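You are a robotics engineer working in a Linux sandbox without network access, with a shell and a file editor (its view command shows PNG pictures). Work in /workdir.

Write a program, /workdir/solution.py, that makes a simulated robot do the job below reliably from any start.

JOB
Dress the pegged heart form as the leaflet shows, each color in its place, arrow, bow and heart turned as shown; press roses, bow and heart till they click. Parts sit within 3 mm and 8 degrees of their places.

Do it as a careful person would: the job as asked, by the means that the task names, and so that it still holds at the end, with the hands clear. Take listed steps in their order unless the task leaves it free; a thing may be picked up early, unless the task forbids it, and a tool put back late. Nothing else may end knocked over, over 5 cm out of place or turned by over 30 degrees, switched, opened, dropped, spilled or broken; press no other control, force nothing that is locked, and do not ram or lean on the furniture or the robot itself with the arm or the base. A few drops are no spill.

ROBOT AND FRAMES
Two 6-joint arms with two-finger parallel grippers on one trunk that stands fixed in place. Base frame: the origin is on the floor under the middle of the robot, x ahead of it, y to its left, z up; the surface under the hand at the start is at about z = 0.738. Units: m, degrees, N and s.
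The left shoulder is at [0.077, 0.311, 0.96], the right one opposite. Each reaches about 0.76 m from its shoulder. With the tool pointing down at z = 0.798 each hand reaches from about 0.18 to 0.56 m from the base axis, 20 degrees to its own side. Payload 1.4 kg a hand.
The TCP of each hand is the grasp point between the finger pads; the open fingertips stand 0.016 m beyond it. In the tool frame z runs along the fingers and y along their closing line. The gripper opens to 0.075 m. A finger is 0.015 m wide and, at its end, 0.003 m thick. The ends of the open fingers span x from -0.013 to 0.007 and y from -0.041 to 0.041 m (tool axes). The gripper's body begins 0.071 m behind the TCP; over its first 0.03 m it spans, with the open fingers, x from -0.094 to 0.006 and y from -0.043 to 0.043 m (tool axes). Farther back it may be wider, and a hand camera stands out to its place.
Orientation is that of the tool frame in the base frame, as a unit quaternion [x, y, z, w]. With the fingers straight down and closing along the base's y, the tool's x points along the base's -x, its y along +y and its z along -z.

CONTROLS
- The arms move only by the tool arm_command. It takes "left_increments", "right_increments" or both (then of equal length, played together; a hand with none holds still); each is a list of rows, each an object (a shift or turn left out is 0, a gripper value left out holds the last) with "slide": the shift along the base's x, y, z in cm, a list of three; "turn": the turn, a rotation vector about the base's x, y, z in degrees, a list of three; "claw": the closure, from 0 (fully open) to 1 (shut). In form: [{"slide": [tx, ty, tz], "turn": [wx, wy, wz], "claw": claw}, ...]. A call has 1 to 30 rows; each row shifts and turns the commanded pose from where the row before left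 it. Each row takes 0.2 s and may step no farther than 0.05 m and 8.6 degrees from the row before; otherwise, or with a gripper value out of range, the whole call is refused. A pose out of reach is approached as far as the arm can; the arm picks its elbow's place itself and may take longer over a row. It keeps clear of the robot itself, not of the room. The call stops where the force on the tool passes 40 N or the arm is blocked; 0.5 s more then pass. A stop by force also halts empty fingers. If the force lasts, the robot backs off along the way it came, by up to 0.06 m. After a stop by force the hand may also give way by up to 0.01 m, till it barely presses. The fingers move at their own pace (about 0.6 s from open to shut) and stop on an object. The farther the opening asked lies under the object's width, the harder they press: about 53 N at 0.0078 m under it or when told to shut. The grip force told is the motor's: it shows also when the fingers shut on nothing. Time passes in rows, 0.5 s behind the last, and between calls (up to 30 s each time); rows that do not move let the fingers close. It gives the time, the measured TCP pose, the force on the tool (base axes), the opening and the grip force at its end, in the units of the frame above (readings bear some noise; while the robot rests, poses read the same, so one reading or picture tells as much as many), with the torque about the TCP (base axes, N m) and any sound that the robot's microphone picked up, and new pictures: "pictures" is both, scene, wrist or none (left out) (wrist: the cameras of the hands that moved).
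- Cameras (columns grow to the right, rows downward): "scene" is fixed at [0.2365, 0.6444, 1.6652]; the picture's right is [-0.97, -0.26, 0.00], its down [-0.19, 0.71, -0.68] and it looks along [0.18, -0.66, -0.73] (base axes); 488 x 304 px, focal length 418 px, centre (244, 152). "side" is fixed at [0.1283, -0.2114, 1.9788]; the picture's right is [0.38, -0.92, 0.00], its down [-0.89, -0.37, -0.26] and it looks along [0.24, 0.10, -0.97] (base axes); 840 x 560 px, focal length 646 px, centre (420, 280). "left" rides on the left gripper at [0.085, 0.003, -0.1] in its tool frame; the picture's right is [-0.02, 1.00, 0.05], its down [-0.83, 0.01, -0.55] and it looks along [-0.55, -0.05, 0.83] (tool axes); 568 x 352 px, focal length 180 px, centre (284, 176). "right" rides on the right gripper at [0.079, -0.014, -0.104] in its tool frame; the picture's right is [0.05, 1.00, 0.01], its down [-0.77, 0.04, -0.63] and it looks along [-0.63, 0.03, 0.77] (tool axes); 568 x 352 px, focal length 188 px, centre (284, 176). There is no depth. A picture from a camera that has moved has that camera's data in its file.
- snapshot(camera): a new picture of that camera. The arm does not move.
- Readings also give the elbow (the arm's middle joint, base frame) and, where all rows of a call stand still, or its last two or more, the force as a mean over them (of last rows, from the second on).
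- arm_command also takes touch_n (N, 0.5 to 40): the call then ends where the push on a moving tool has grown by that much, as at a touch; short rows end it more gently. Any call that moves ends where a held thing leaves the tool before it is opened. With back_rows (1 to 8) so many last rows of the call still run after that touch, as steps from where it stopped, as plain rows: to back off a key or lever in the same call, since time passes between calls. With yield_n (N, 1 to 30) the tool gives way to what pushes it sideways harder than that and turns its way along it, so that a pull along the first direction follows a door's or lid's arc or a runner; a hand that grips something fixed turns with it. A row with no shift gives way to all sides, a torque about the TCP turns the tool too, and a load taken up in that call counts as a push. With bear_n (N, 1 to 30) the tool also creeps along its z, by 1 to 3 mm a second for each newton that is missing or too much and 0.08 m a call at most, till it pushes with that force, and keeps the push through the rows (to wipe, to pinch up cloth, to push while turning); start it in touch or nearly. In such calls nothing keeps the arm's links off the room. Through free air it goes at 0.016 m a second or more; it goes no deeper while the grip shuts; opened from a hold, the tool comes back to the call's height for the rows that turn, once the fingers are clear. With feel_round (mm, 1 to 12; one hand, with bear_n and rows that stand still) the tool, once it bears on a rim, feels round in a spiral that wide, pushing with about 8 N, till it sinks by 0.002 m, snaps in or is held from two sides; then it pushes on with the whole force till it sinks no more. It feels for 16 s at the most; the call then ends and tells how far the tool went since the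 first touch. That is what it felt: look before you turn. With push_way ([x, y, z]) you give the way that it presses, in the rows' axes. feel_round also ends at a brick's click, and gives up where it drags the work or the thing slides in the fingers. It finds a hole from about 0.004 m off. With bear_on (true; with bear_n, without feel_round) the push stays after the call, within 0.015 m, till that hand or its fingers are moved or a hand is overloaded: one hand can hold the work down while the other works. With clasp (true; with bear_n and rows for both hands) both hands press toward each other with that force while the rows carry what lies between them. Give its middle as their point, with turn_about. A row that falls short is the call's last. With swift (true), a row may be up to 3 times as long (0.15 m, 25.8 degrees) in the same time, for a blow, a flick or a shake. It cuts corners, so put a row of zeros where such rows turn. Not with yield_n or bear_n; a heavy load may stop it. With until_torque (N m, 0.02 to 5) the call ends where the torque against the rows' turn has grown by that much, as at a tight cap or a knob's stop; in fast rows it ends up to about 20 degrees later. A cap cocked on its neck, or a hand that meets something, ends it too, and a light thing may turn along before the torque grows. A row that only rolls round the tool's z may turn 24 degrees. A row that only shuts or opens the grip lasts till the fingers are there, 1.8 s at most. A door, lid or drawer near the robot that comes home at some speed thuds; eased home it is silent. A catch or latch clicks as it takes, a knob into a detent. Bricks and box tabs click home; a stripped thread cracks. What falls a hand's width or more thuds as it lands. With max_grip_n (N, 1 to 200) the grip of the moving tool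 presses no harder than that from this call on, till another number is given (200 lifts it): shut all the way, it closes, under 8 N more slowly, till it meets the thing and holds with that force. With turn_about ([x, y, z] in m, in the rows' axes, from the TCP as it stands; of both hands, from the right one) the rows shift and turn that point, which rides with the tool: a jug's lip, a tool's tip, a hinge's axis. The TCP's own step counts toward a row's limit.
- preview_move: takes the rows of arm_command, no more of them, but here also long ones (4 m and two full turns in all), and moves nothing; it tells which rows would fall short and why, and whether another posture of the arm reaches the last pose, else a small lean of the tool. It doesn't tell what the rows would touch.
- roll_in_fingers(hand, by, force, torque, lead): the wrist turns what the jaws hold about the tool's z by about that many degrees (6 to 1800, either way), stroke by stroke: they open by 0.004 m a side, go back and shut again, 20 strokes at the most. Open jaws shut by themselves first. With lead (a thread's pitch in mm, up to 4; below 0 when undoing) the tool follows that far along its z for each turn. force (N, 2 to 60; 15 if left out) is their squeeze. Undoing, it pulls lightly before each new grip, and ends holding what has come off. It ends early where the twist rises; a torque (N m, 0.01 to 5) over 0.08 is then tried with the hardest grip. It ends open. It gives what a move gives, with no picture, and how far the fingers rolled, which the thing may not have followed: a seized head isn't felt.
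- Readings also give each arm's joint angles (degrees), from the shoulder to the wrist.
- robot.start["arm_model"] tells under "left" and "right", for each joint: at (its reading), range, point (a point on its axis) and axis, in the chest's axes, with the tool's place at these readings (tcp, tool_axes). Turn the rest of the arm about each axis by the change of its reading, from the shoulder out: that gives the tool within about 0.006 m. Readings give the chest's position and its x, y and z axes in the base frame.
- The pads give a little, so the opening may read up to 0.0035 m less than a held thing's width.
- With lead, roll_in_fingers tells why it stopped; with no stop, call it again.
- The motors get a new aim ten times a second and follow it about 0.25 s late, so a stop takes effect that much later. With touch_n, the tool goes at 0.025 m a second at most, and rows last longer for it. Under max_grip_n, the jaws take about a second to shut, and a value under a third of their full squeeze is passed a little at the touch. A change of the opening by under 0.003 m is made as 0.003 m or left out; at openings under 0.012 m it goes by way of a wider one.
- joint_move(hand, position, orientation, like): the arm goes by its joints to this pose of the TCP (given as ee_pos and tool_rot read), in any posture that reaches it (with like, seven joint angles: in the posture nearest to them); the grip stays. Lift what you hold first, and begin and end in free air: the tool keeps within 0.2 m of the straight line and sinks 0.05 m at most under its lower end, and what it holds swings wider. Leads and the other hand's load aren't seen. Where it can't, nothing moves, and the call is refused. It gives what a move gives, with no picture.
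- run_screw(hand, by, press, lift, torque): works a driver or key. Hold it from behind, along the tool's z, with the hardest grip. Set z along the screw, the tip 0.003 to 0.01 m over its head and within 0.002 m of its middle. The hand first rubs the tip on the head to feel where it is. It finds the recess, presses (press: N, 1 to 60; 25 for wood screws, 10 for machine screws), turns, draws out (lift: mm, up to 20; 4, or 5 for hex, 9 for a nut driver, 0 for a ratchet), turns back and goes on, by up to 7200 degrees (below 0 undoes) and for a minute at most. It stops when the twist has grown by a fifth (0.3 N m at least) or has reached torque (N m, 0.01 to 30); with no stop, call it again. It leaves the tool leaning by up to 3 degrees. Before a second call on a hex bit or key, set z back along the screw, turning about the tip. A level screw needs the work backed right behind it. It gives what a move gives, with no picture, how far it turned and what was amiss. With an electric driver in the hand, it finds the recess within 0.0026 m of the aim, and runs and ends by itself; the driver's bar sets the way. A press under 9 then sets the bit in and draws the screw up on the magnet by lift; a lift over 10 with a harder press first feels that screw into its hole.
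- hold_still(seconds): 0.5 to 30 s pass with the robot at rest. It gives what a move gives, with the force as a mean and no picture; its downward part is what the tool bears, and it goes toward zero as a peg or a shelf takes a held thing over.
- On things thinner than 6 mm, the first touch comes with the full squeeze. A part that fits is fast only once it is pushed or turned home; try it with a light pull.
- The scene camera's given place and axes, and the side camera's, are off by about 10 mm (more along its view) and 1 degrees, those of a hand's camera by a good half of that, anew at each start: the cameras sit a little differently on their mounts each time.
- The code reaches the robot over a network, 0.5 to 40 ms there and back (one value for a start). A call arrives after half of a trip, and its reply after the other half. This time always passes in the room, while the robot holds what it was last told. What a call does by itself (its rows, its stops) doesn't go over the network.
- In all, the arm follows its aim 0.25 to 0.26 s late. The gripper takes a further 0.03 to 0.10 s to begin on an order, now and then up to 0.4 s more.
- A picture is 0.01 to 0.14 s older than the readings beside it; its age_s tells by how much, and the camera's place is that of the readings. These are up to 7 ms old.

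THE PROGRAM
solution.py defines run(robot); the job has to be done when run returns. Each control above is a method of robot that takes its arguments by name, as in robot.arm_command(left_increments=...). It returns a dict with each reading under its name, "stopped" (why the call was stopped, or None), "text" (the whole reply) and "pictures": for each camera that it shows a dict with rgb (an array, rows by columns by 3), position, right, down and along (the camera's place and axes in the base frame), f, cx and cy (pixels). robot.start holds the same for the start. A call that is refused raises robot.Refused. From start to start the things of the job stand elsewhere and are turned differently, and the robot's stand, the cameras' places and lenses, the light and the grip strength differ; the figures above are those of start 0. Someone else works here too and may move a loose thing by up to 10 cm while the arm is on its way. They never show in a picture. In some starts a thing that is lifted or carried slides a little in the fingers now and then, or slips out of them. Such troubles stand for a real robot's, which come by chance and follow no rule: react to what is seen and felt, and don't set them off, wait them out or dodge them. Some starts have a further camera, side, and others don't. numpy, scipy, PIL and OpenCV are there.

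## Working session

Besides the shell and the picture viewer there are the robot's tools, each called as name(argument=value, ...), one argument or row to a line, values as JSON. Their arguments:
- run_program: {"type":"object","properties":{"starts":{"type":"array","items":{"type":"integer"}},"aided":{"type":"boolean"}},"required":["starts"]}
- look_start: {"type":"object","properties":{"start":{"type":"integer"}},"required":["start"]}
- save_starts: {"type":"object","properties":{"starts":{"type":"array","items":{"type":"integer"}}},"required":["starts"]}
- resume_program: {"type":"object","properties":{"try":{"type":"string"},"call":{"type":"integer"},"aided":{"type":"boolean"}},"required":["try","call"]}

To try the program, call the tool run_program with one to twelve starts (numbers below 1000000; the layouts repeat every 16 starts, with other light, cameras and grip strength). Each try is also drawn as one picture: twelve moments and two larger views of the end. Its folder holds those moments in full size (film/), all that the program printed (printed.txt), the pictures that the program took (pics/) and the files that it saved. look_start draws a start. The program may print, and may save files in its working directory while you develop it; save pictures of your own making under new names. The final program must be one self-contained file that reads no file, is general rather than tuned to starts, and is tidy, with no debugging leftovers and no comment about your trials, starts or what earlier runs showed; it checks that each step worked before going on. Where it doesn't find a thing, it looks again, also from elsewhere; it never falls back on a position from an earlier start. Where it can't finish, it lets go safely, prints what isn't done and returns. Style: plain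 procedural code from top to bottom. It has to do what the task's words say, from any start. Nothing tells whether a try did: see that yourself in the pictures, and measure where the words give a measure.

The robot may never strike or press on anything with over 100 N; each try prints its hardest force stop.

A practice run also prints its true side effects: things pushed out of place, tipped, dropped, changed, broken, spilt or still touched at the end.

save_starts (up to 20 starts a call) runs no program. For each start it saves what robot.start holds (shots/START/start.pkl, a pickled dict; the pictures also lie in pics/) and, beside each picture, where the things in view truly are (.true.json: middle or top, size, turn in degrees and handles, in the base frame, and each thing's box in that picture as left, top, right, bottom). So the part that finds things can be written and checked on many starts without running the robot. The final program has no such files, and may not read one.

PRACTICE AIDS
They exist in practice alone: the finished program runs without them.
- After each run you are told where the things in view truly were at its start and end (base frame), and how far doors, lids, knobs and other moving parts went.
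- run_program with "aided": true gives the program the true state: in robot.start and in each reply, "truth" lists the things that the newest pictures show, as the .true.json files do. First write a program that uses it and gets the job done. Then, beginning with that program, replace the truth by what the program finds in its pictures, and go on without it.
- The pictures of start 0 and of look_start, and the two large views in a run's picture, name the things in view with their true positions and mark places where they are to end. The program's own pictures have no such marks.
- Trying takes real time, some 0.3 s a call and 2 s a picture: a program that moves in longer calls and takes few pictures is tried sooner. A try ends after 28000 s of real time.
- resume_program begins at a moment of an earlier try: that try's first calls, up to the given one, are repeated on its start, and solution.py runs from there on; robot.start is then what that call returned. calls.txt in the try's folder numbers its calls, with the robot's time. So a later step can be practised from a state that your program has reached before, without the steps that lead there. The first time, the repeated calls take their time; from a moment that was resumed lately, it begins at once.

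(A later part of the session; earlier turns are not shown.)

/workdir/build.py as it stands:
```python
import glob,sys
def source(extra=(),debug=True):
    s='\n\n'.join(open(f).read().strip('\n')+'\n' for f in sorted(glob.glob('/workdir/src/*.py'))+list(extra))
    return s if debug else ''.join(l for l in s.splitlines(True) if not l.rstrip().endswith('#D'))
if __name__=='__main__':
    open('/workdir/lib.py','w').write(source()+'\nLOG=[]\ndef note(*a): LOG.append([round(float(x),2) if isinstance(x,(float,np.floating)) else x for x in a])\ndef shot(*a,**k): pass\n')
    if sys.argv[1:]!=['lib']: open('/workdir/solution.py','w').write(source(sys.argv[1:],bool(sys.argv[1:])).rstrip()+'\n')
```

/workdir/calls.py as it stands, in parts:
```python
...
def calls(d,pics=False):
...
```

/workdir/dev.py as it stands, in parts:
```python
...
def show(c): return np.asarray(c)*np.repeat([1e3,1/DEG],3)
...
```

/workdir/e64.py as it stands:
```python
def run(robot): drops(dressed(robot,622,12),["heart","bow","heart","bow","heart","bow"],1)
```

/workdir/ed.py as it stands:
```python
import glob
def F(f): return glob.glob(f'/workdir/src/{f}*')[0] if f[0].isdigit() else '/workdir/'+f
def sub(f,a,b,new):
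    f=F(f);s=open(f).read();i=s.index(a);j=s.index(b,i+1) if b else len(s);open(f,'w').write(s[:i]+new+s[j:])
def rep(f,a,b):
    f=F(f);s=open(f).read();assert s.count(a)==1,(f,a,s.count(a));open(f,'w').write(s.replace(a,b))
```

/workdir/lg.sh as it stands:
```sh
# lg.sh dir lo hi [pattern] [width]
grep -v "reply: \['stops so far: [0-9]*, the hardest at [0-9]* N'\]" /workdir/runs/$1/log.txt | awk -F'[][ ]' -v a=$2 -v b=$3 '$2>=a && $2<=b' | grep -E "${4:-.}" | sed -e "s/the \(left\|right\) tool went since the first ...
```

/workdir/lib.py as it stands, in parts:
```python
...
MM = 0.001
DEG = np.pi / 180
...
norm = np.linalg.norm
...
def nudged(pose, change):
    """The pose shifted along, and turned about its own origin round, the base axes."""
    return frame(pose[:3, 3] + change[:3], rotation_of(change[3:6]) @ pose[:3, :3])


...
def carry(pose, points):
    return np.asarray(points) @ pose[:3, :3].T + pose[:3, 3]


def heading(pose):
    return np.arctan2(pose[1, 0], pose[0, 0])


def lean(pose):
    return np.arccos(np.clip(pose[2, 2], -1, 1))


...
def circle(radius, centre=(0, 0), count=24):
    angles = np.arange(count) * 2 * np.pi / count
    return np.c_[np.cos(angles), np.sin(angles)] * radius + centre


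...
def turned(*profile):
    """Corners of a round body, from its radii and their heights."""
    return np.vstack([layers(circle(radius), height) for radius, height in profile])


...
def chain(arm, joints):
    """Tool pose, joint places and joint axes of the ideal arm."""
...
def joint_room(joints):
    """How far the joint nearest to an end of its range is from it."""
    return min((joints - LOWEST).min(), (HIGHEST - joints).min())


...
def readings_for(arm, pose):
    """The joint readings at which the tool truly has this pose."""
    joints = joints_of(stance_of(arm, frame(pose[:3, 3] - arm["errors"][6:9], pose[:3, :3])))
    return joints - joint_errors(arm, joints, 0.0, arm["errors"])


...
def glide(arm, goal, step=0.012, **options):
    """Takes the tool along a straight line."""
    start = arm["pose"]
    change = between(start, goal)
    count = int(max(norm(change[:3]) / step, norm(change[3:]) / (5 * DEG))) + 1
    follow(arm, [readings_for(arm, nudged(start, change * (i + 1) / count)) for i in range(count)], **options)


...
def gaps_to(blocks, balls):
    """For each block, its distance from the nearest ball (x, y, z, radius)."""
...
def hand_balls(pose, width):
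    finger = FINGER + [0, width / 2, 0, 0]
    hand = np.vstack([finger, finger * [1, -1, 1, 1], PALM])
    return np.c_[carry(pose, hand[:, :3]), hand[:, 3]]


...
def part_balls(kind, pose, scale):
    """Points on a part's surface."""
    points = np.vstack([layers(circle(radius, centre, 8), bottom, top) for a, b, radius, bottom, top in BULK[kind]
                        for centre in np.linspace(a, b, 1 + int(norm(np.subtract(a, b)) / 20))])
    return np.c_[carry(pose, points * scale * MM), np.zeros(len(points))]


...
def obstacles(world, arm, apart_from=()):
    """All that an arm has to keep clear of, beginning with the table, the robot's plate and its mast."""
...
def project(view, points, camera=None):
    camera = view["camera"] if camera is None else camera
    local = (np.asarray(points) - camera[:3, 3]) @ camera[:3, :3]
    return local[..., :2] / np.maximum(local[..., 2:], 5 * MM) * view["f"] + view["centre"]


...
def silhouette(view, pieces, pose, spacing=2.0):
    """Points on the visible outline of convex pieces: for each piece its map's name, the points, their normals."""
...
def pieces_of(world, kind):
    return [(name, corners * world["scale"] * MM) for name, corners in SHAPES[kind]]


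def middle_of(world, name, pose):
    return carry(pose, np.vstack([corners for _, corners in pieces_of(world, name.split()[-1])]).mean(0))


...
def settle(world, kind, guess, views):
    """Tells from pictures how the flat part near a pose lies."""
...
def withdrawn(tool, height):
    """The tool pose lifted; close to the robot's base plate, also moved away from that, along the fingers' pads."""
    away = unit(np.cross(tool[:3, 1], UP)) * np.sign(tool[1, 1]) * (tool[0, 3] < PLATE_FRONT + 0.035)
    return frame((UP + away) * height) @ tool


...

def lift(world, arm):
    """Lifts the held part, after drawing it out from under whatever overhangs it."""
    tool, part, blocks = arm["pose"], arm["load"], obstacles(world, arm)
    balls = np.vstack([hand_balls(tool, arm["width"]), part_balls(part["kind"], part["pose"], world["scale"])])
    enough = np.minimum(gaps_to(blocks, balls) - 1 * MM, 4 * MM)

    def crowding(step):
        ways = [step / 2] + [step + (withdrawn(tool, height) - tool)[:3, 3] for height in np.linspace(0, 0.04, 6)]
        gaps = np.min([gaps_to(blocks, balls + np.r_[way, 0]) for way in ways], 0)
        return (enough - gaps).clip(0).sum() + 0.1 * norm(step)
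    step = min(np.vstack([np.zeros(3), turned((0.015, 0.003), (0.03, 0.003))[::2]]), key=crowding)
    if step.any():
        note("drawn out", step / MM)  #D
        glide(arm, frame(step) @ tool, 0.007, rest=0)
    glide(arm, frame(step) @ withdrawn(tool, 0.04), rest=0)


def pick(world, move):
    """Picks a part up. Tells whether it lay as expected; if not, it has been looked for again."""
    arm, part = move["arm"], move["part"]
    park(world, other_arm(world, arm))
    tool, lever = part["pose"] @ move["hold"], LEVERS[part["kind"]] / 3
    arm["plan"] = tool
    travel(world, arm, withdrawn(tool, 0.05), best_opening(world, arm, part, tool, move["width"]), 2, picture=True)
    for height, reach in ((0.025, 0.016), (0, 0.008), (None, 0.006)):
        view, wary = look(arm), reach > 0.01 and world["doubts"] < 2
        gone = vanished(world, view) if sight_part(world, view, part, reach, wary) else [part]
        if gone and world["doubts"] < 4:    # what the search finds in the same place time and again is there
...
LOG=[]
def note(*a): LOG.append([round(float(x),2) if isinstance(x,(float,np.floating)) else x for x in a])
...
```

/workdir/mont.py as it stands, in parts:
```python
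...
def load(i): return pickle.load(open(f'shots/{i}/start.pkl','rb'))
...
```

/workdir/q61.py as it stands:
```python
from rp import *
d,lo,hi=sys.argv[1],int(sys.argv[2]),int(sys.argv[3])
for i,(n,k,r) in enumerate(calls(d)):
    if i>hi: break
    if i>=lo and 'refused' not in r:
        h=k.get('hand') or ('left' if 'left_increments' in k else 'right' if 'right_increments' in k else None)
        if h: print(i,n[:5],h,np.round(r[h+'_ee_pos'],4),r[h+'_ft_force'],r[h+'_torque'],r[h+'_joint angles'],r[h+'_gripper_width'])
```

```bash
cd /workdir && grep -E "=====|MISHAP|TRUE|found|GONE|form again|reply" runs/047_start6024/log.txt | cut -c1-170 | head -90
```

```text
[52 1468] form again 0.1841 [  -0.63   -0.09 -776.4     0.      0.      0.  ]
[52 1468] TRUE bow [60.2 -3.4 79.2] -94.0 2
[52 1468] found bow [61.62 -4.71 80.69] 82 147 0.522
[52 1468] TRUE heart [ 47.3 -21.3  76. ] -28.0 0
[52 1468] found heart [ 45.84 -22.62  75.61] -54 0 0.6632
[66 1510] TRUE bow [60.2 -3.4 79.2] -94.0 2
[66 1510] found bow [61.46 -4.68 78.49] -97 2 0.5298
[66 1510] ===== relay bow [61.46 -4.68] R tilt43>45 roll38>-18 w21 x0 bank-0 =13.7 [33.81 22.  ] 0.0
[71 1548] GONE ['bow']
[86 1579] TRUE bow [60.2 -3.4 79.2] -94.0 2
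[86 1579] found bow [62.07 -4.47 78.34] -95 2 0.462
[86 1579] ===== relay bow [62.07 -4.47] R tilt34>34 roll44>18 w21 x-1 bank-13 =19.8 [34.62 17.51] 0.0
[91 1617] GONE ['bow']
[106 1649] TRUE bow [60.2 -3.4 79.2] -94.0 2
[106 1649] found bow [61.53 -4.63 78.32] -94 3 0.6096
[106 1649] ===== relay bow [61.53 -4.63] R tilt37>38 roll45>20 w21 x-1 bank-13 =22.0 [32.81 26.39] 0.0
[140 1751] TRUE bow [30.7 27.4 76.1] -70.0 0
[140 1751] found bow [32.39 27.5  75.61] -72 0 0.5816
[150 1774]   reply: ['heard: thud']
[150 1774] ===== DROP heart [46.17 -7.39 86.72]
[150 1774] MISHAP dropped
[171 1819] TRUE heart [47.1 -6.4 76. ] 32.0 0
[171 1819] found heart [46.81 -7.93 76.43] 4 33 0.805
[221 1906] form again 0.0448 [ -88.13   97.41 -776.4     0.      0.     19.5 ]
[221 1906] TRUE arrow [31.1 21.6 78.3] -10.0 0
[221 1906] found arrow [31.03 20.85 76.6 ] -11 28 0.6992
[221 1906] TRUE bow [30.7 27.4 76.1] -70.0 0
[221 1906] found bow [32.16 27.31 75.61] -71 0 0.7927
[221 1906] TRUE heart [47.1 -6.4 76. ] 32.0 0
[221 1906] found heart [46.34 -8.3  75.65] 5 10 0.5627
[221 1906] found red rose [18.74 28.95 75.61] 0 0 0.6714
[221 1906] found red rose [39.24 14.46 75.61] 0 0 0.7832
[221 1906] found red rose [21.85 11.1  75.61] 0 0 0.7481
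[221 1906] found cream rose [26.33 36.6  74.74] 0 0 0.9644
[221 1906] found cream rose [20.69 17.11 75.61] 0 0 0.925
[221 1906] found cream rose [62.82 32.86 75.77] -172 62 1.0226
[221 1906] found cream rose [44.29 23.89 75.61] 0 0 0.9106
[221 1906] found cream rose [32.12 34.96 75.61] 0 0 0.9918
[221 1906] found cream rose [27.47 12.26 75.61] 0 0 0.9599
[221 1906] found cream rose [15.75 28.75 75.61] 0 0 -1.0
[221 1906] found cream rose [20.95 34.17 74.74] 0 0 0.9865
[221 1906] found cream rose [20.75 22.   75.61] 0 0 -1.0
[221 1906] found cream rose [78.88 -0.32 75.77] -172 62 1.012
[221 1906] found cream rose [72.41 12.42 75.77] 164 62 0.9984
[221 1906] found cream rose [40.88 28.53 75.61] 0 0 0.9617
[235 1961] TRUE heart [47.1 -6.4 76. ] 32.0 0
[235 1961] found heart [46.2  -7.9  76.05] 6 20 0.6955
[235 1961] found cream rose [17.5  21.25 75.61] 0 0 -1.0
[235 1961] found cream rose [15.75 29.25 75.61] 0 0 -1.0
[235 1961] found cream rose [44.96 17.82 76.64] 53 62 0.4553
[235 1961] found cream rose [34.07 15.6  75.61] 0 0 0.8395
[235 1961] ===== relay heart [46.2 -7.9] R tilt2>20 roll-24>-44 w46 x-0 bank9 =9.2 [ 52.55 -18.56] 0.0
[264 2038] TRUE heart [ 54.3 -17.6  76. ] -15.0 0
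[264 2038] found heart [ 53.   -19.22  75.61] -41 0 0.6054
[268 2050] GONE ['bow']
[283 2084] TRUE bow [30.7 27.4 76.1] -70.0 0
[283 2084] found bow [32.3  27.47 75.61] -72 0 0.6846
[293 2103] ===== DROP heart [40.06 -6.55 86.14]
[293 2103] MISHAP dropped
[314 2150] TRUE heart [41.3 -6.3 76. ] 7.0 0
[314 2150] found heart [40.4  -7.63 75.35] -19 3 0.6975
[364 2242] form again 0.0458 [ -88.13   97.41 -776.4     0.      0.     19.5 ]
[364 2242] TRUE arrow [31.1 21.6 78.3] -10.0 0
[364 2242] found arrow [30.93 20.82 76.6 ] -11 28 0.6795
[364 2242] TRUE bow [30.7 27.4 76.1] -70.0 0
[364 2242] found bow [32.1  27.36 75.61] -71 0 0.8295
[364 2242] TRUE heart [41.3 -6.3 76. ] 7.0 0
[364 2242] found heart [40.36 -7.76 75.94] -20 16 0.6098
[364 2242] found red rose [18.75 28.93 75.61] 0 0 0.7889
[364 2242] found red rose [21.85 10.93 74.74] 0 0 0.765
[364 2242] found red rose [39.4  14.16 75.61] 0 0 0.8828
[364 2242] found cream rose [26.22 36.41 74.74] 0 0 0.9734
[364 2242] found cream rose [20.83 17.03 75.61] 0 0 0.9476
[364 2242] found cream rose [62.99 32.98 75.77] -172 62 1.0104
[364 2242] found cream rose [44.41 23.86 75.61] 0 0 0.8989
[364 2242] found cream rose [18.25 22.25 75.61] 0 0 -1.0
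[364 2242] found cream rose [21.05 34.19 74.74] 0 0 0.9864
[364 2242] found cream rose [32.13 34.87 75.61] 0 0 0.9821
[364 2242] found cream rose [27.59 12.47 75.61] 0 0 0.9272
[364 2242] found cream rose [72.29 13.23 75.77] 172 62 0.9839
[364 2242] found cream rose [78.89 -0.28 75.77] -172 62 0.983
[364 2242] found cream rose [33.64 12.94 75.61] 0 0 0.9204
[364 2242] found cream rose [69.37 19.21 75.77] 172 62 1.0
[379 2298] TRUE heart [41.3 -6.3 76. ] 7.0 0
[379 2298] found heart [40.41 -7.72 75.66] -18 3 0.5922
[379 2298] found cream rose [34.65 15.81 75.61] 0 0 0.9542
[379 2298] MISHAP no way to take the heart
[429 2387] form again 0.0454 [ -88.13   97.41 -776.4     0.      0.     19.5 ]
[429 2387] TRUE arrow [31.1 21.6 78.3] -10.0 0
[429 2387] found arrow [31.04 20.66 76.6 ] -11 28 0.7116
```

```bash
cd /workdir && ./lg.sh 047_start6024 52 140 . 190 | grep -vE "mounted|hole" | head -60; python3 q61.py 047_start6024 106 127 | cut -c1-170
```

```text
[52 1468] form again 0.1841 [ -0.63 -0.09 -776.4 0. 0. 0. ]
[52 1468] TRUE bow [60.2 -3.4 79.2] -94.0 2
[52 1468] face bow 0 0.1747
[52 1468] askew [(147, np.float64(0.38)), (46, np.float64(0.35)), (144, np.float64(0.34)), (125, np.float64(0.34)), (144, np.float64(0.34)), (142, np.float64(0.33)), (37, np.float64(0.32)), 
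[52 1468] found bow [61.62 -4.71 80.69] 82 147 0.522
[52 1468] TRUE heart [ 47.3 -21.3 76. ] -28.0 0
[52 1468] face heart 0 0.3938
[52 1468] face heart 90 0.3247
[52 1468] face heart 90 0.3333
[52 1468] face heart 90 0.2507
[52 1468] found heart [ 45.84 -22.62 75.61] -54 0 0.6632
[66 1510] TRUE bow [60.2 -3.4 79.2] -94.0 2
[66 1510] face bow 0 0.2395
[66 1510] askew [(2, np.float64(0.44)), (169, np.float64(0.33)), (93, np.float64(0.33)), (66, np.float64(0.32)), (68, np.float64(0.31)), (65, np.float64(0.31)), (113, np.float64(0.29)), (114
[66 1510] found bow [61.46 -4.68 78.49] -97 2 0.5298
[66 1510] ===== relay bow [61.46 -4.68] R tilt43>45 roll38>-18 w21 x0 bank-0 =13.7 [33.81 22. ] 0.0
[70 1546] sight [ 6.51 -1.25 0.04] 0.5192 [ 4.87 -5.64 3.7 -1.19] 0.531
[71 1548] sight [-0.75 -0.96 -1.02] 0.395 [-1.41 -2.01 -0.41 -0.5 ] 0.4909
[71 1548] GONE ['bow']
[86 1579] TRUE bow [60.2 -3.4 79.2] -94.0 2
[86 1579] face bow 0 0.2191
[86 1579] askew [(2, np.float64(0.34)), (1, np.float64(0.33)), (5, np.float64(0.31)), (152, np.float64(0.31)), (81, np.float64(0.29)), (81, np.float64(0.29)), (78, np.float64(0.28)), (65, np
[86 1579] found bow [62.07 -4.47 78.34] -95 2 0.462
[86 1579] ===== relay bow [62.07 -4.47] R tilt34>34 roll44>18 w21 x-1 bank-13 =19.8 [34.62 17.51] 0.0
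[90 1615] sight [-0.73 -0.44 -0.08] 0.6019 [-1.17 -0.91 0.31 -0.57] 0.5503
[91 1617] sight [-1.82 0.6 0.04] 0.502 [-2.44 -2.3 2.32 -0.24] 0.4762
[91 1617] GONE ['bow']
[106 1649] TRUE bow [60.2 -3.4 79.2] -94.0 2
[106 1649] face bow 0 0.2909
[106 1649] askew [(3, np.float64(0.42)), (4, np.float64(0.4)), (174, np.float64(0.28)), (89, np.float64(0.27)), (119, np.float64(0.27)), (74, np.float64(0.26)), (138, np.float64(0.25)), (92,
[106 1649] found bow [61.53 -4.63 78.32] -94 3 0.6096
[106 1649] ===== relay bow [61.53 -4.63] R tilt37>38 roll45>20 w21 x-1 bank-13 =22.0 [32.81 26.39] 0.0
[110 1683] sight [ 1.9 -0.02 0.05] 0.642 [ 0.93 -3.62 2.36 -2.66] 0.5696
[111 1685] sight [-2.04 0.27 -0.23] 0.5397 [-1.82 -0.76 0.93 -0.23] 0.5978
[111 1685] over [3.52 0.56 1.86] 15.2186
[111 1685] steered 0 [0. 0.57 0. 0.16 0.12 0.15]
[112 1687] sight [-0.68 -0.32 -1.05] 0.4279 [-1.4 -1.67 -0.41 -0.76] 0.6056
[112 1687] down [-0.19 -0.5 -1.51 -0.15 0.65 0.97]
[112 1687] steered 0 [0. 0.89 0. 0.79 0.38 0.97]
[113 1689] grip [ 0.05 -0.32 0.03] -0.0301 [-2.48 -1.47 1.47 0. -0.03 -3.41] 0.3484 slide 2.7836 0.0215 true tilt 1 yaw -94.0 mine 2.7
[113 1689] drawn out [ 25.98 -15. 3. ]
[117 1698] grip [-0.46 -0.38 -0.67] 0.5588 [ 0.3 -4.09 -2.27 -0. 0.86 -6.94] 0.1985 slide 7.6138 0.02 true tilt 11 yaw -71.0 mine 1.3
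[120 1704] set down [-1.16 -1.29 9.74 -1.38 0.76 -6.31] [-3.3 -7.1 5.2]
[122 1707] sight [-4.33 3.62 0.49] 0.2312 [-5.73 5.17 3.96 7.47] 0.4545
[140 1751] TRUE bow [30.7 27.4 76.1] -70.0 0
[140 1751] face bow 0 0.5062
[140 1751] found bow [32.39 27.5 75.61] -72 0 0.5816
106 arm_c left [0.56 0.09 0.92] [1.8, 0.0, 1.3] [0.06, 0.0, -0.02] [15.5, 66.0, 0.0, 20.0, 75.3, 61.0, -24.2] 0.0751
107 joint left [0.56 0.09 0.91] [-1.7, 0.7, -0.2] [0.0, 0.03, -0.02] [15.6, 65.9, 0.0, 21.0, 75.1, 61.0, -24.2] 0.0751
108 arm_c left [0.51 0.03 0.92] [0.2, -0.2, -1.0] [0.01, 0.02, -0.02] [36.4, 38.8, 0.0, 70.8, 38.9, 101.2, -24.7] 0.0751
109 joint left [0.51 0.03 0.92] [-0.1, -0.4, 0.3] [-0.01, -0.01, -0.02] [36.4, 38.8, 0.0, 70.8, 38.9, 101.2, -24.7] 0.0751
110 arm_c left [0.24 0.49 0.99] [-1.1, 0.9, -0.1] [0.04, 0.0, -0.04] [-45.4, 11.9, 0.0, 90.9, 80.7, 92.6, 3.0] 0.0751
111 joint right [ 0.26 -0.51  0.98] [0.5, 0.5, -0.2] [0.0, -0.01, 0.01] [-46.4, 8.6, 0.0, 93.6, 72.6, 88.1, 0.0] 0.0747
112 arm_c right [ 0.61 -0.02  0.88] [-2.5, -1.2, 0.2] [0.01, -0.03, -0.04] [23.4, 54.6, 0.0, 57.1, 27.1, 67.9, -44.8] 0.0518
113 arm_c right [ 0.61 -0.03  0.85] [-3.8, -1.4, -0.2] [0.02, -0.02, 0.0] [23.5, 55.0, 0.0, 62.2, 21.6, 69.2, -42.7] 0.0518
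114 arm_c right [ 0.61 -0.03  0.83] [1.9, -0.3, 0.4] [-0.02, 0.02, 0.04] [23.5, 56.3, 0.0, 65.2, 17.2, 69.3, -42.6] 0.0518
115 arm_c right [ 0.61 -0.03  0.83] [1.5, 1.6, 1.8] [0.01, 0.16, -0.02] [23.5, 56.3, 0.0, 65.2, 17.1, 69.2, -42.6] 0.0215
116 arm_c right [ 0.63 -0.04  0.83] [-6.0, -0.6, -0.4] [0.02, 0.01, -0.01] [21.3, 61.2, 0.0, 54.6, 25.4, 66.3, -44.2] 0.0207
117 arm_c right [ 0.62 -0.04  0.84] [-1.5, 1.0, -3.5] [0.11, -0.16, -0.09] [21.2, 60.9, 0.0, 51.1, 30.9, 67.2, -44.5] 0.02
118 joint right [ 0.62 -0.04  0.84] [-0.9, -0.3, -2.9] [0.08, -0.17, -0.01] [21.3, 61.1, 0.0, 51.1, 30.8, 67.1, -44.5] 0.02
119 arm_c right [0.3  0.29 0.83] [-0.3, -0.3, -0.2] [0.0, 0.02, 0.0] [68.3, 59.3, 0.0, 59.9, 14.2, 85.0, -24.0] 0.02
120 arm_c right [0.3  0.29 0.81] [-0.2, -1.6, 4.9] [-0.1, 0.18, 0.1] [68.2, 60.9, 0.0, 61.6, 10.6, 85.1, -23.9] 0.02
121 arm_c right [0.3  0.29 0.81] [-2.0, -2.4, 5.0] [-0.13, 0.21, 0.11] [68.2, 61.0, 0.0, 61.7, 10.4, 85.0, -23.7] 0.02
122 arm_c right [0.3  0.29 0.81] [-3.3, -7.1, 5.2] [-0.15, 0.29, 0.18] [68.2, 60.9, 0.0, 62.2, 9.8, 84.7, -23.8] 0.02
123 arm_c right [0.3  0.3  0.81] [-1.2, -1.5, 0.6] [-0.04, 0.05, -0.01] [68.2, 61.0, 0.0, 62.1, 8.5, 84.7, -23.8] 0.0518
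124 arm_c right [0.3  0.3  0.86] [-0.8, -2.0, -1.3] [0.03, -0.01, -0.01] [68.1, 57.3, 0.0, 58.2, 16.1, 84.6, -23.8] 0.0518
125 joint right [0.3  0.3  0.86] [0.0, 0.4, -0.2] [0.04, -0.01, -0.04] [68.2, 57.4, 0.0, 58.1, 16.1, 84.7, -23.8] 0.0518
126 arm_c right [ 0.29 -0.5   0.98] [1.1, -1.0, 0.0] [0.03, -0.06, 0.01] [-42.2, 10.3, 0.0, 92.1, 70.8, 88.4, -0.3] 0.0518
127 arm_c right [ 0.27 -0.51  0.99] [-0.8, 1.0, -1.1] [-0.01, 0.01, 0.03] [-46.2, 9.2, 0.0, 92.6, 73.2, 88.5, 0.9] 0.0518
```

View /workdir/runs/047_start6024/film.png

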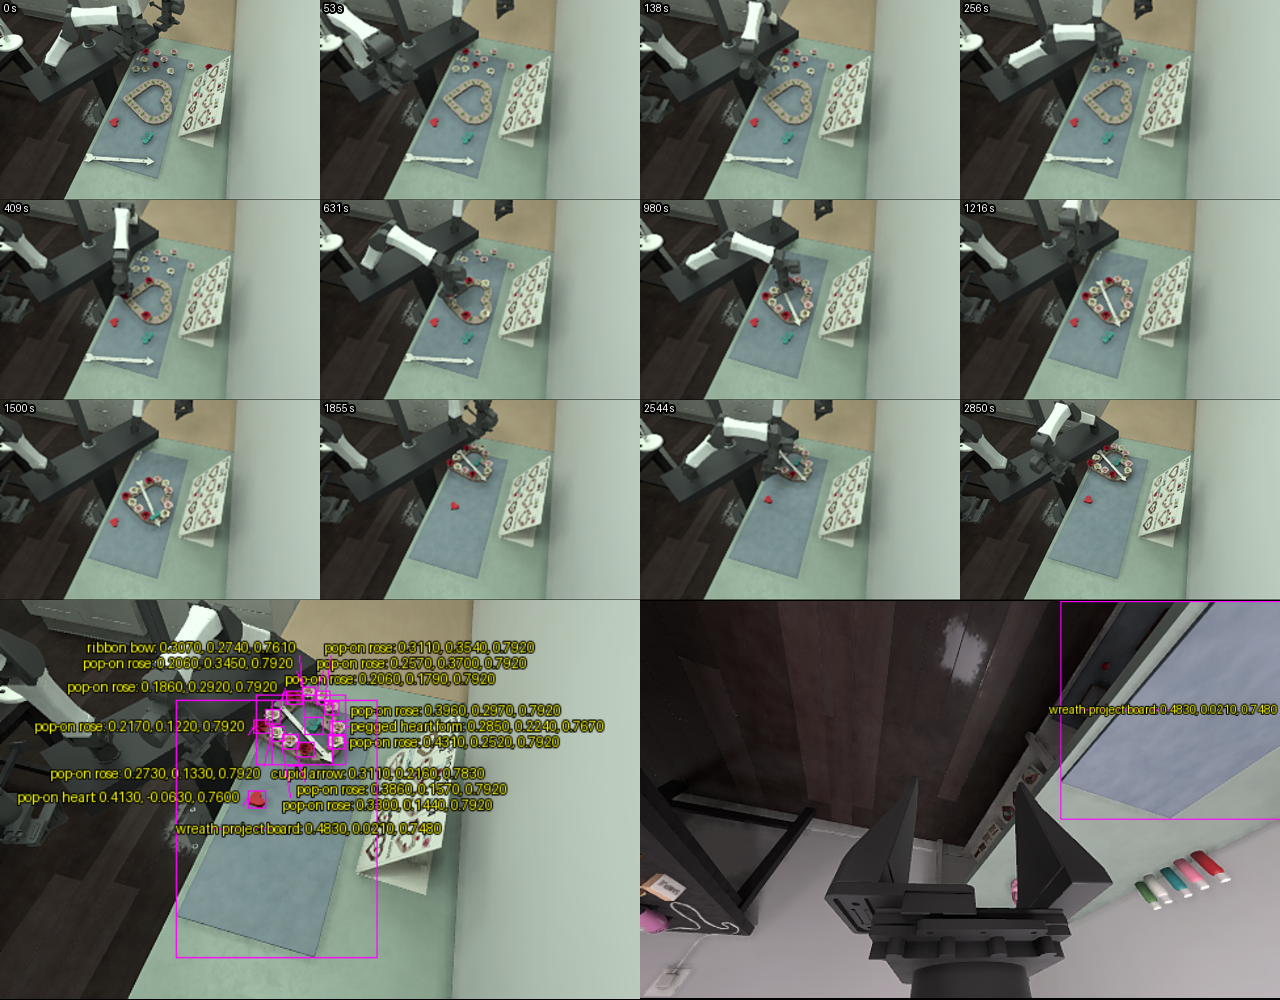

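```bash
cd /workdir && cat calls.py && cat > q101.py <<'EOF'
from calls import calls
import cv2,numpy as np,sys
d=sys.argv[1];want=list(map(int,sys.argv[2:]));ims=[]
for i,(n,k,r) in enumerate(calls(d)):
    if i>max(want): break
    if i in want:
        for h in ('left','right'):
            if h+'_increments' in k: print(i,np.round(np.cumsum([x.get('slide',[0,0,0])[2] for x in k[h+'_increments']]),1))
        for h,p in r['pictures'].items():
            im=cv2.imdecode(p['rgb'],1)[::-1,::-1,::-1][20:260,144:424];im=cv2.resize(im,None,fx=1.5,fy=1.5,interpolation=cv2.INTER_CUBIC);cv2.putText(im,str(i),(3,14),0,.5,(255,255,0));ims.append(im)
while len(ims)%3: ims.append(ims[0]*0)
cv2.imwrite('v/m.png',np.vstack([np.hstack(ims[i:i+3]) for i in range(0,len(ims),3)]))
EOF
rm -f v/m.png; python3 q101.py 047_start6024 112 114 115 116 117 119 124
```

```text
import pickle,cv2
def calls(d,pics=False):
    f=open(f'/workdir/runs/{d}/calls.pkl','rb')
    while True:
        try: n,k,r=pickle.load(f)
        except (EOFError,pickle.UnpicklingError): return
        if pics:
            for p in r.get('pictures',{}).values(): p['rgb']=cv2.imdecode(p['rgb'],1)
        yield n,k,r
112 [ -0.4  -0.9  -1.7  -2.4  -3.1  -3.8  -4.5  -5.1  -5.8  -6.4  -6.9  -7.5
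  -8.   -8.5  -9.   -9.4  -9.8 -10.2 -10.6 -10.9 -11.2 -11.4 -11.5 -11.5
 -11.5 -10.7]
114 [-3.  -3.6 -4.1 -4.6 -4.6 -4.6 -2.4]
115 [0. 0. 0. 0.]
116 [-1.3 -1.2 -1.1 -1.1 -1.   0.1]
117 [3.  4.1 5.2 6.3 4. ]
119 [ 3.3  5.3  5.   6.2  7.3  7.3  7.3  7.3  7.3  7.4  7.4  7.5  7.6  7.7
  7.8  4.3  0.8 -1.7 -2.7 -2.7 -2.7 -0.4]
124 [4.6 5.6 6.6 7.6 8.6 8.6 6.2]
```

View /workdir/v/m.png

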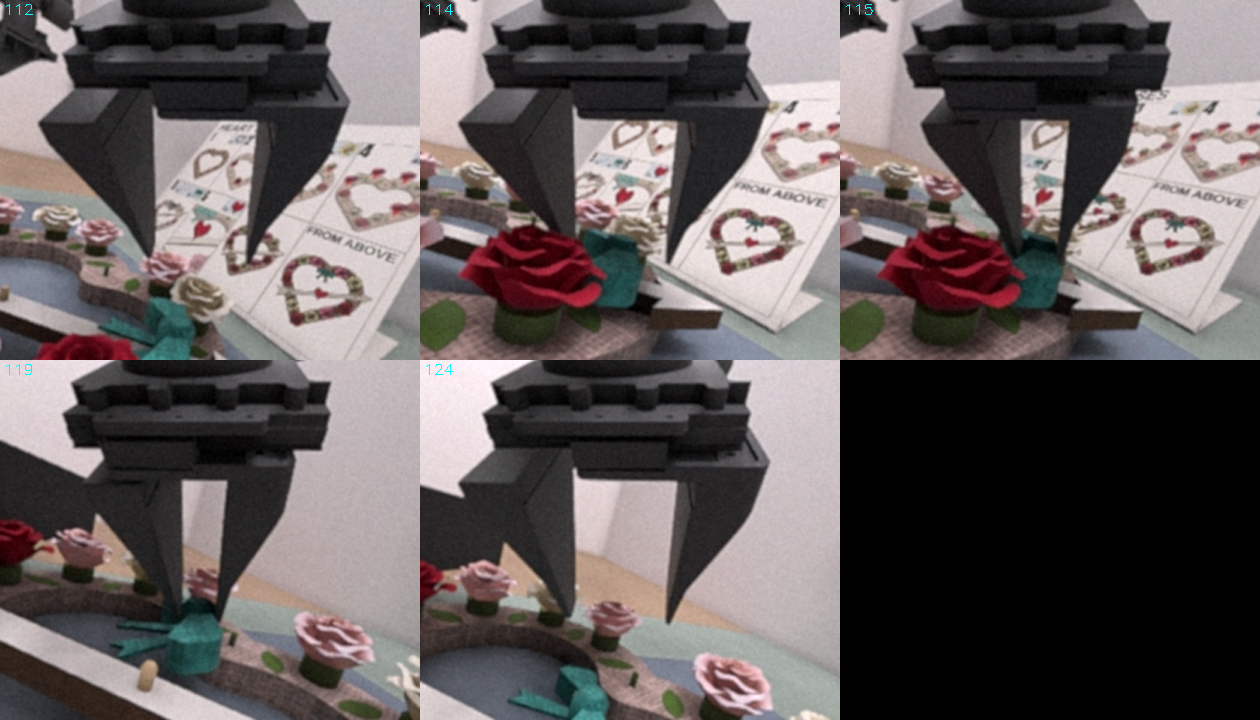

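```bash
cd /workdir && cat > q102.py <<'EOF'
from calls import calls
import numpy as np,glob,os
out=[]
for f in sorted(glob.glob('runs/03[3-7]*/calls.pkl')):
    d=f.split('/')[1];state=0
    for i,(n,k,r) in enumerate(calls(d)):
        h='left' if 'left_increments' in k else 'right' if 'right_increments' in k else None
        if state and (n!='arm_command' or 'text' not in r):
            if state>1 and .03<ask<.06: out.append((round((ask-(z-z0))*1000,1),d,i))
            state=0
        if not h or 'text' not in r: continue
        rows=k[h+'_increments'];z=r[h+'_ee_pos'][2]
        if state: state+=1;ask+=sum(x.get('slide',[0,0,0])[2] for x in rows)/100
        if rows[0].get('claw')==1 and r[h+'_gripper_width']>.008: state=1;z0=z;ask=0
a=np.array([o[0] for o in out]);print(len(a),np.percentile(a,[0,5,50,95,99,100]));print(sorted(out)[-8:])
EOF
python3 q102.py; grep -h "drawn out" runs/03[3-7]*/log.txt | wc -l;  grep -B12 "drawn out" runs/03[3-7]*/log.txt | grep -E "=====|drawn" | cut -c1-130 | head -30
```

```text
6 [0.2  0.45 1.65 3.7  4.02 4.1 ]
[(0.2, '037_start4001', 110), (1.2, '037_start4001', 70), (1.5, '037_start4001', 40), (1.8, '037_start4001', 132), (2.5, '037_start4001', 12), (4.1, '037_start4001', 87)]
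15
runs/033_start2003/log.txt-[417 910] ===== arrow [ 27.4  -51.99] R tilt-7>-5 roll17>-94 w17 x-46 bank7 =1.1
runs/033_start2003/log.txt:[425 926] drawn out [ -0. -30.   3.]
runs/033_start2010/log.txt-[338 696] ===== relay pink rose [17.44 -3.4 ] L tilt-20>-20 roll53>-3 =4.7 [26.67 13.21] 0.0
runs/033_start2010/log.txt:[346 723] drawn out [ 7.5  12.99  3.  ]
runs/033_start2010/log.txt-[536 1161] ===== arrow [ 38.25 -21.2 ] R tilt-0>-0 roll-59>-59 w16 x-43 bank0 =0.7
runs/033_start2010/log.txt:[542 1178] drawn out [12.99 -7.5   3.  ]
runs/034_start2003/log.txt-[465 1050] ===== arrow [ 27.36 -51.97] R tilt-2>-0 roll17>-96 w17 x-46 bank7 =1.3
runs/034_start2003/log.txt:[475 1069] drawn out [ -0. -30.   3.]
runs/034_start2010/log.txt-[509 1065] ===== relay pink rose [17.5  -2.92] L tilt-20>-20 roll52>35 =5.0 [25.12  2.71] 0.0
runs/034_start2010/log.txt:[516 1092] drawn out [ 7.5  12.99  3.  ]
runs/034_start3009/log.txt-[377 768] ===== bow [ 56.73 -42.16] R tilt25>25 roll73>66 w22 x0 bank0 =6.7
runs/034_start3009/log.txt:[387 808] drawn out [ -7.5  -12.99   3.  ]
runs/034_start3022/log.txt-[308 611] ===== arrow [ 32.03 -49.54] R tilt-0>-0 roll21>-91 w16 x-43 bank0 =1.6
runs/034_start3022/log.txt:[316 628] drawn out [15.  0.  3.]
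runs/035_start1610/log.txt-[385 819] ===== relay pink rose [17.28 -3.17] L tilt-25>-25 roll50>33 =4.3 [37.69 14.63] 0.0
runs/035_start1610/log.txt:[393 849] drawn out [12.99  7.5   3.  ]
runs/035_start3002/log.txt-[356 730] ===== relay pink rose [17.29 -3.01] R tilt-30>-30 roll-33>16 =4.0 [24.84 -5.46] 0.0
runs/035_start3002/log.txt:[362 751] drawn out [15.  0.  3.]
runs/035_start3018/log.txt-[355 741] ===== relay pink rose [17.25 -3.06] R tilt-30>-30 roll-33>16 =4.1 [24.82 -5.59] 0.0
runs/035_start3018/log.txt:[361 762] drawn out [15.  0.  3.]
runs/035_start3027/log.txt-[441 947] ===== arrow [ 27.23 -51.83] R tilt-2>0 roll17>-96 w17 x-46 bank7 =1.4
runs/035_start3027/log.txt:[449 962] drawn out [ -0. -30.   3.]
runs/035_start3033/log.txt-[591 1194] ===== bow [ 40.68 -54.17] R tilt10>10 roll-66>-78 w21 x-0 bank0 =3.7
runs/035_start3033/log.txt:[597 1210] drawn out [  7.5  -12.99   3.  ]
runs/036_start4003/log.txt-[408 859] ===== arrow [ 27.28 -51.96] R tilt-2>0 roll17>-96 w17 x-46 bank7 =1.3
runs/036_start4003/log.txt:[416 875] drawn out [ -0. -30.   3.]
runs/036_start4009/log.txt-[410 821] ===== bow [ 40.66 -53.99] R tilt10>10 roll-66>-78 w21 x0 bank0 =3.7
runs/036_start4009/log.txt:[416 836] drawn out [  7.5  -12.99   3.  ]
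runs/037_start4001/log.txt-[483 1042] ===== bow [ 56.81 -42.25] R tilt25>25 roll73>67 w22 x0 bank0 =6.1
runs/037_start4001/log.txt:[491 1076] drawn out [-12.99  -7.5    3.  ]
```

```bash
cd /workdir && cat > _e.py <<'EOF'
from ed import *
sub('70','def lift(','def pick(','''def lift(world, arm):
    """Lifts the held part, after drawing or twisting it out from under whatever overhangs it."""
    tool, part, blocks = arm["pose"], arm["load"], obstacles(world, arm)

    def gaps_at(pose):
        return gaps_to(blocks, np.vstack([hand_balls(pose, arm["width"]),
                                          part_balls(part["kind"], pose @ arm["grip"], world["scale"])]))

    def crowding(step):
        ways = [nudged(tool, step / 2)] + [withdrawn(nudged(tool, step), height) for height in np.linspace(0, 0.04, 6)]
        return (enough - np.min(list(map(gaps_at, ways)), 0)).clip(0).sum() + 0.1 * norm(step * np.repeat([1, 0.04], 3))
    enough = np.minimum(gaps_at(tool) - 1 * MM, 4 * MM)
    steps = [np.zeros(6)] + [np.r_[shift, 0, 0, 0] for shift in turned((0.015, 0.003), (0.03, 0.003))[::2]]
    twists = [np.r_[0, 0, 0.003, 0, 0, turn * DEG] for turn in (25, -25, 45, -45) if part["kind"] == "bow"]
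    step = min(steps + [each for each in twists if joint_room(readings_for(arm, nudged(tool, each))) > 0], key=crowding)
    if step.any():
        note("drawn out", show(step), crowding(step), crowding(steps[0]))  #D
        glide(arm, nudged(tool, step), 0.007, rest=0)
    for height in (0.04, 0.07):
        glide(arm, withdrawn(nudged(tool, step), height), rest=0)
        note("lifted", (chain(arm, arm["aim"])[0][2, 3] - chain(arm, arm["joints"])[0][2, 3]) / MM)  #D
        if chain(arm, arm["aim"])[0][2, 3] - chain(arm, arm["joints"])[0][2, 3] < 0.02:
            return
    raise RuntimeError("the " + part["name"] + " is caught on something")


''')
EOF
python3 _e.py; python3 build.py dev.py e63.py e64.py; ls runs/047_start6024/f0*; cat > q103.py <<'EOF'
from W import *
import lib
ims=[]
for f in sys.argv[1:]:
    w,kind,guess,views,t=pickle.load(open(f,'rb'));lib.LOG.clear();t0=time.time()
    p=settle(w,kind,guess,views)
    print(f[-14:],len(views),'true',np.array(t['centre'])*100,t['yaw'],t['tilt'],'mine',middle_of(w,kind,p)*100,round(heading(p)/DEG),round(lean(p)/DEG),round(time.time()-t0),'s',[l[3] for l in lib.LOG if l[0]=='face'],[[(a,float(b)) for a,b in l[1][:5]] for l in lib.LOG if l[0]=='askew'])
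    row=[]
    for v in (views*6)[:6]:
        uv=np.vstack([project(v,carry(p,q)) for _,q,_ in silhouette(v,pieces_of(w,kind),p)]);c=(uv.min(0)+uv.max(0))/2;h=np.abs(uv-c).max()*1.3+6
        im=cv2.warpAffine(v['rgb'],np.array([[h/100,0,c[0]-h],[0,h/100,c[1]-h]]),(200,200),flags=cv2.INTER_CUBIC|cv2.WARP_INVERSE_MAP)
        for u in (uv-c+h)*100/h: cv2.circle(im,(int(u[0]+.5),int(u[1]+.5)),0,(255,255,0))
        row.append(im[::-1,::-1,::-1])
    ims.append(np.hstack(row))
cv2.imwrite('v/m.png',np.vstack(ims))
EOF
rm -f v/m.png; python3 q103.py runs/047_start6024/f00{52,66}bow.pkl runs/047_start6024/f0{171,235}heart.pkl
```

```text
runs/047_start6024/f0052bow.pkl
runs/047_start6024/f0052heart.pkl
runs/047_start6024/f0066bow.pkl
runs/047_start6024/f0086bow.pkl
runs/047_start6024/f0106bow.pkl
runs/047_start6024/f0140bow.pkl
runs/047_start6024/f0171heart.pkl
runs/047_start6024/f0221arrow.pkl
runs/047_start6024/f0221bow.pkl
runs/047_start6024/f0221heart.pkl
runs/047_start6024/f0235heart.pkl
runs/047_start6024/f0264heart.pkl
runs/047_start6024/f0283bow.pkl
runs/047_start6024/f0314heart.pkl
runs/047_start6024/f0364arrow.pkl
runs/047_start6024/f0364bow.pkl
runs/047_start6024/f0364heart.pkl
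runs/047_start6024/f0379heart.pkl
runs/047_start6024/f0429arrow.pkl
runs/047_start6024/f0429bow.pkl
runs/047_start6024/f0429heart.pkl
runs/047_start6024/f0443heart.pkl
runs/047_start6024/f0489arrow.pkl
runs/047_start6024/f0489bow.pkl
runs/047_start6024/f0489heart.pkl
runs/047_start6024/f0503heart.pkl
runs/047_start6024/f0551arrow.pkl
runs/047_start6024/f0551bow.pkl
runs/047_start6024/f0551heart.pkl
runs/047_start6024/f0565heart.pkl
runs/047_start6024/f0609arrow.pkl
runs/047_start6024/f0609bow.pkl
runs/047_start6024/f0609heart.pkl
runs/047_start6024/f0623heart.pkl
4/f0052bow.pkl 6 true [60.2 -3.4 79.2] -94.0 2 mine [60.6  -4.59 80.17] 82 147 6 s [0.17] [[(147, 0.38), (46, 0.35), (144, 0.34), (125, 0.34), (144, 0.34)]]
4/f0066bow.pkl 6 true [60.2 -3.4 79.2] -94.0 2 mine [60.89 -4.57 79.49] -97 2 7 s [0.24] [[(2, 0.44), (169, 0.33), (93, 0.33), (66, 0.32), (68, 0.31)]]
f0171heart.pkl 5 true [47.1 -6.4 76. ] 32.0 0 mine [46.31 -7.09 77.1 ] 4 33 5 s [0.3, 0.26, 0.25, 0.3] [[(33, 0.55), (31, 0.54), (30, 0.54), (11, 0.53), (150, 0.53)]]
f0235heart.pkl 6 true [47.1 -6.4 76. ] 32.0 0 mine [46.4  -7.1  76.91] 6 20 5 s [0.19, 0.13, 0.13, 0.13] [[(176, 0.65), (175, 0.64), (20, 0.64), (20, 0.64), (159, 0.64)]]
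```

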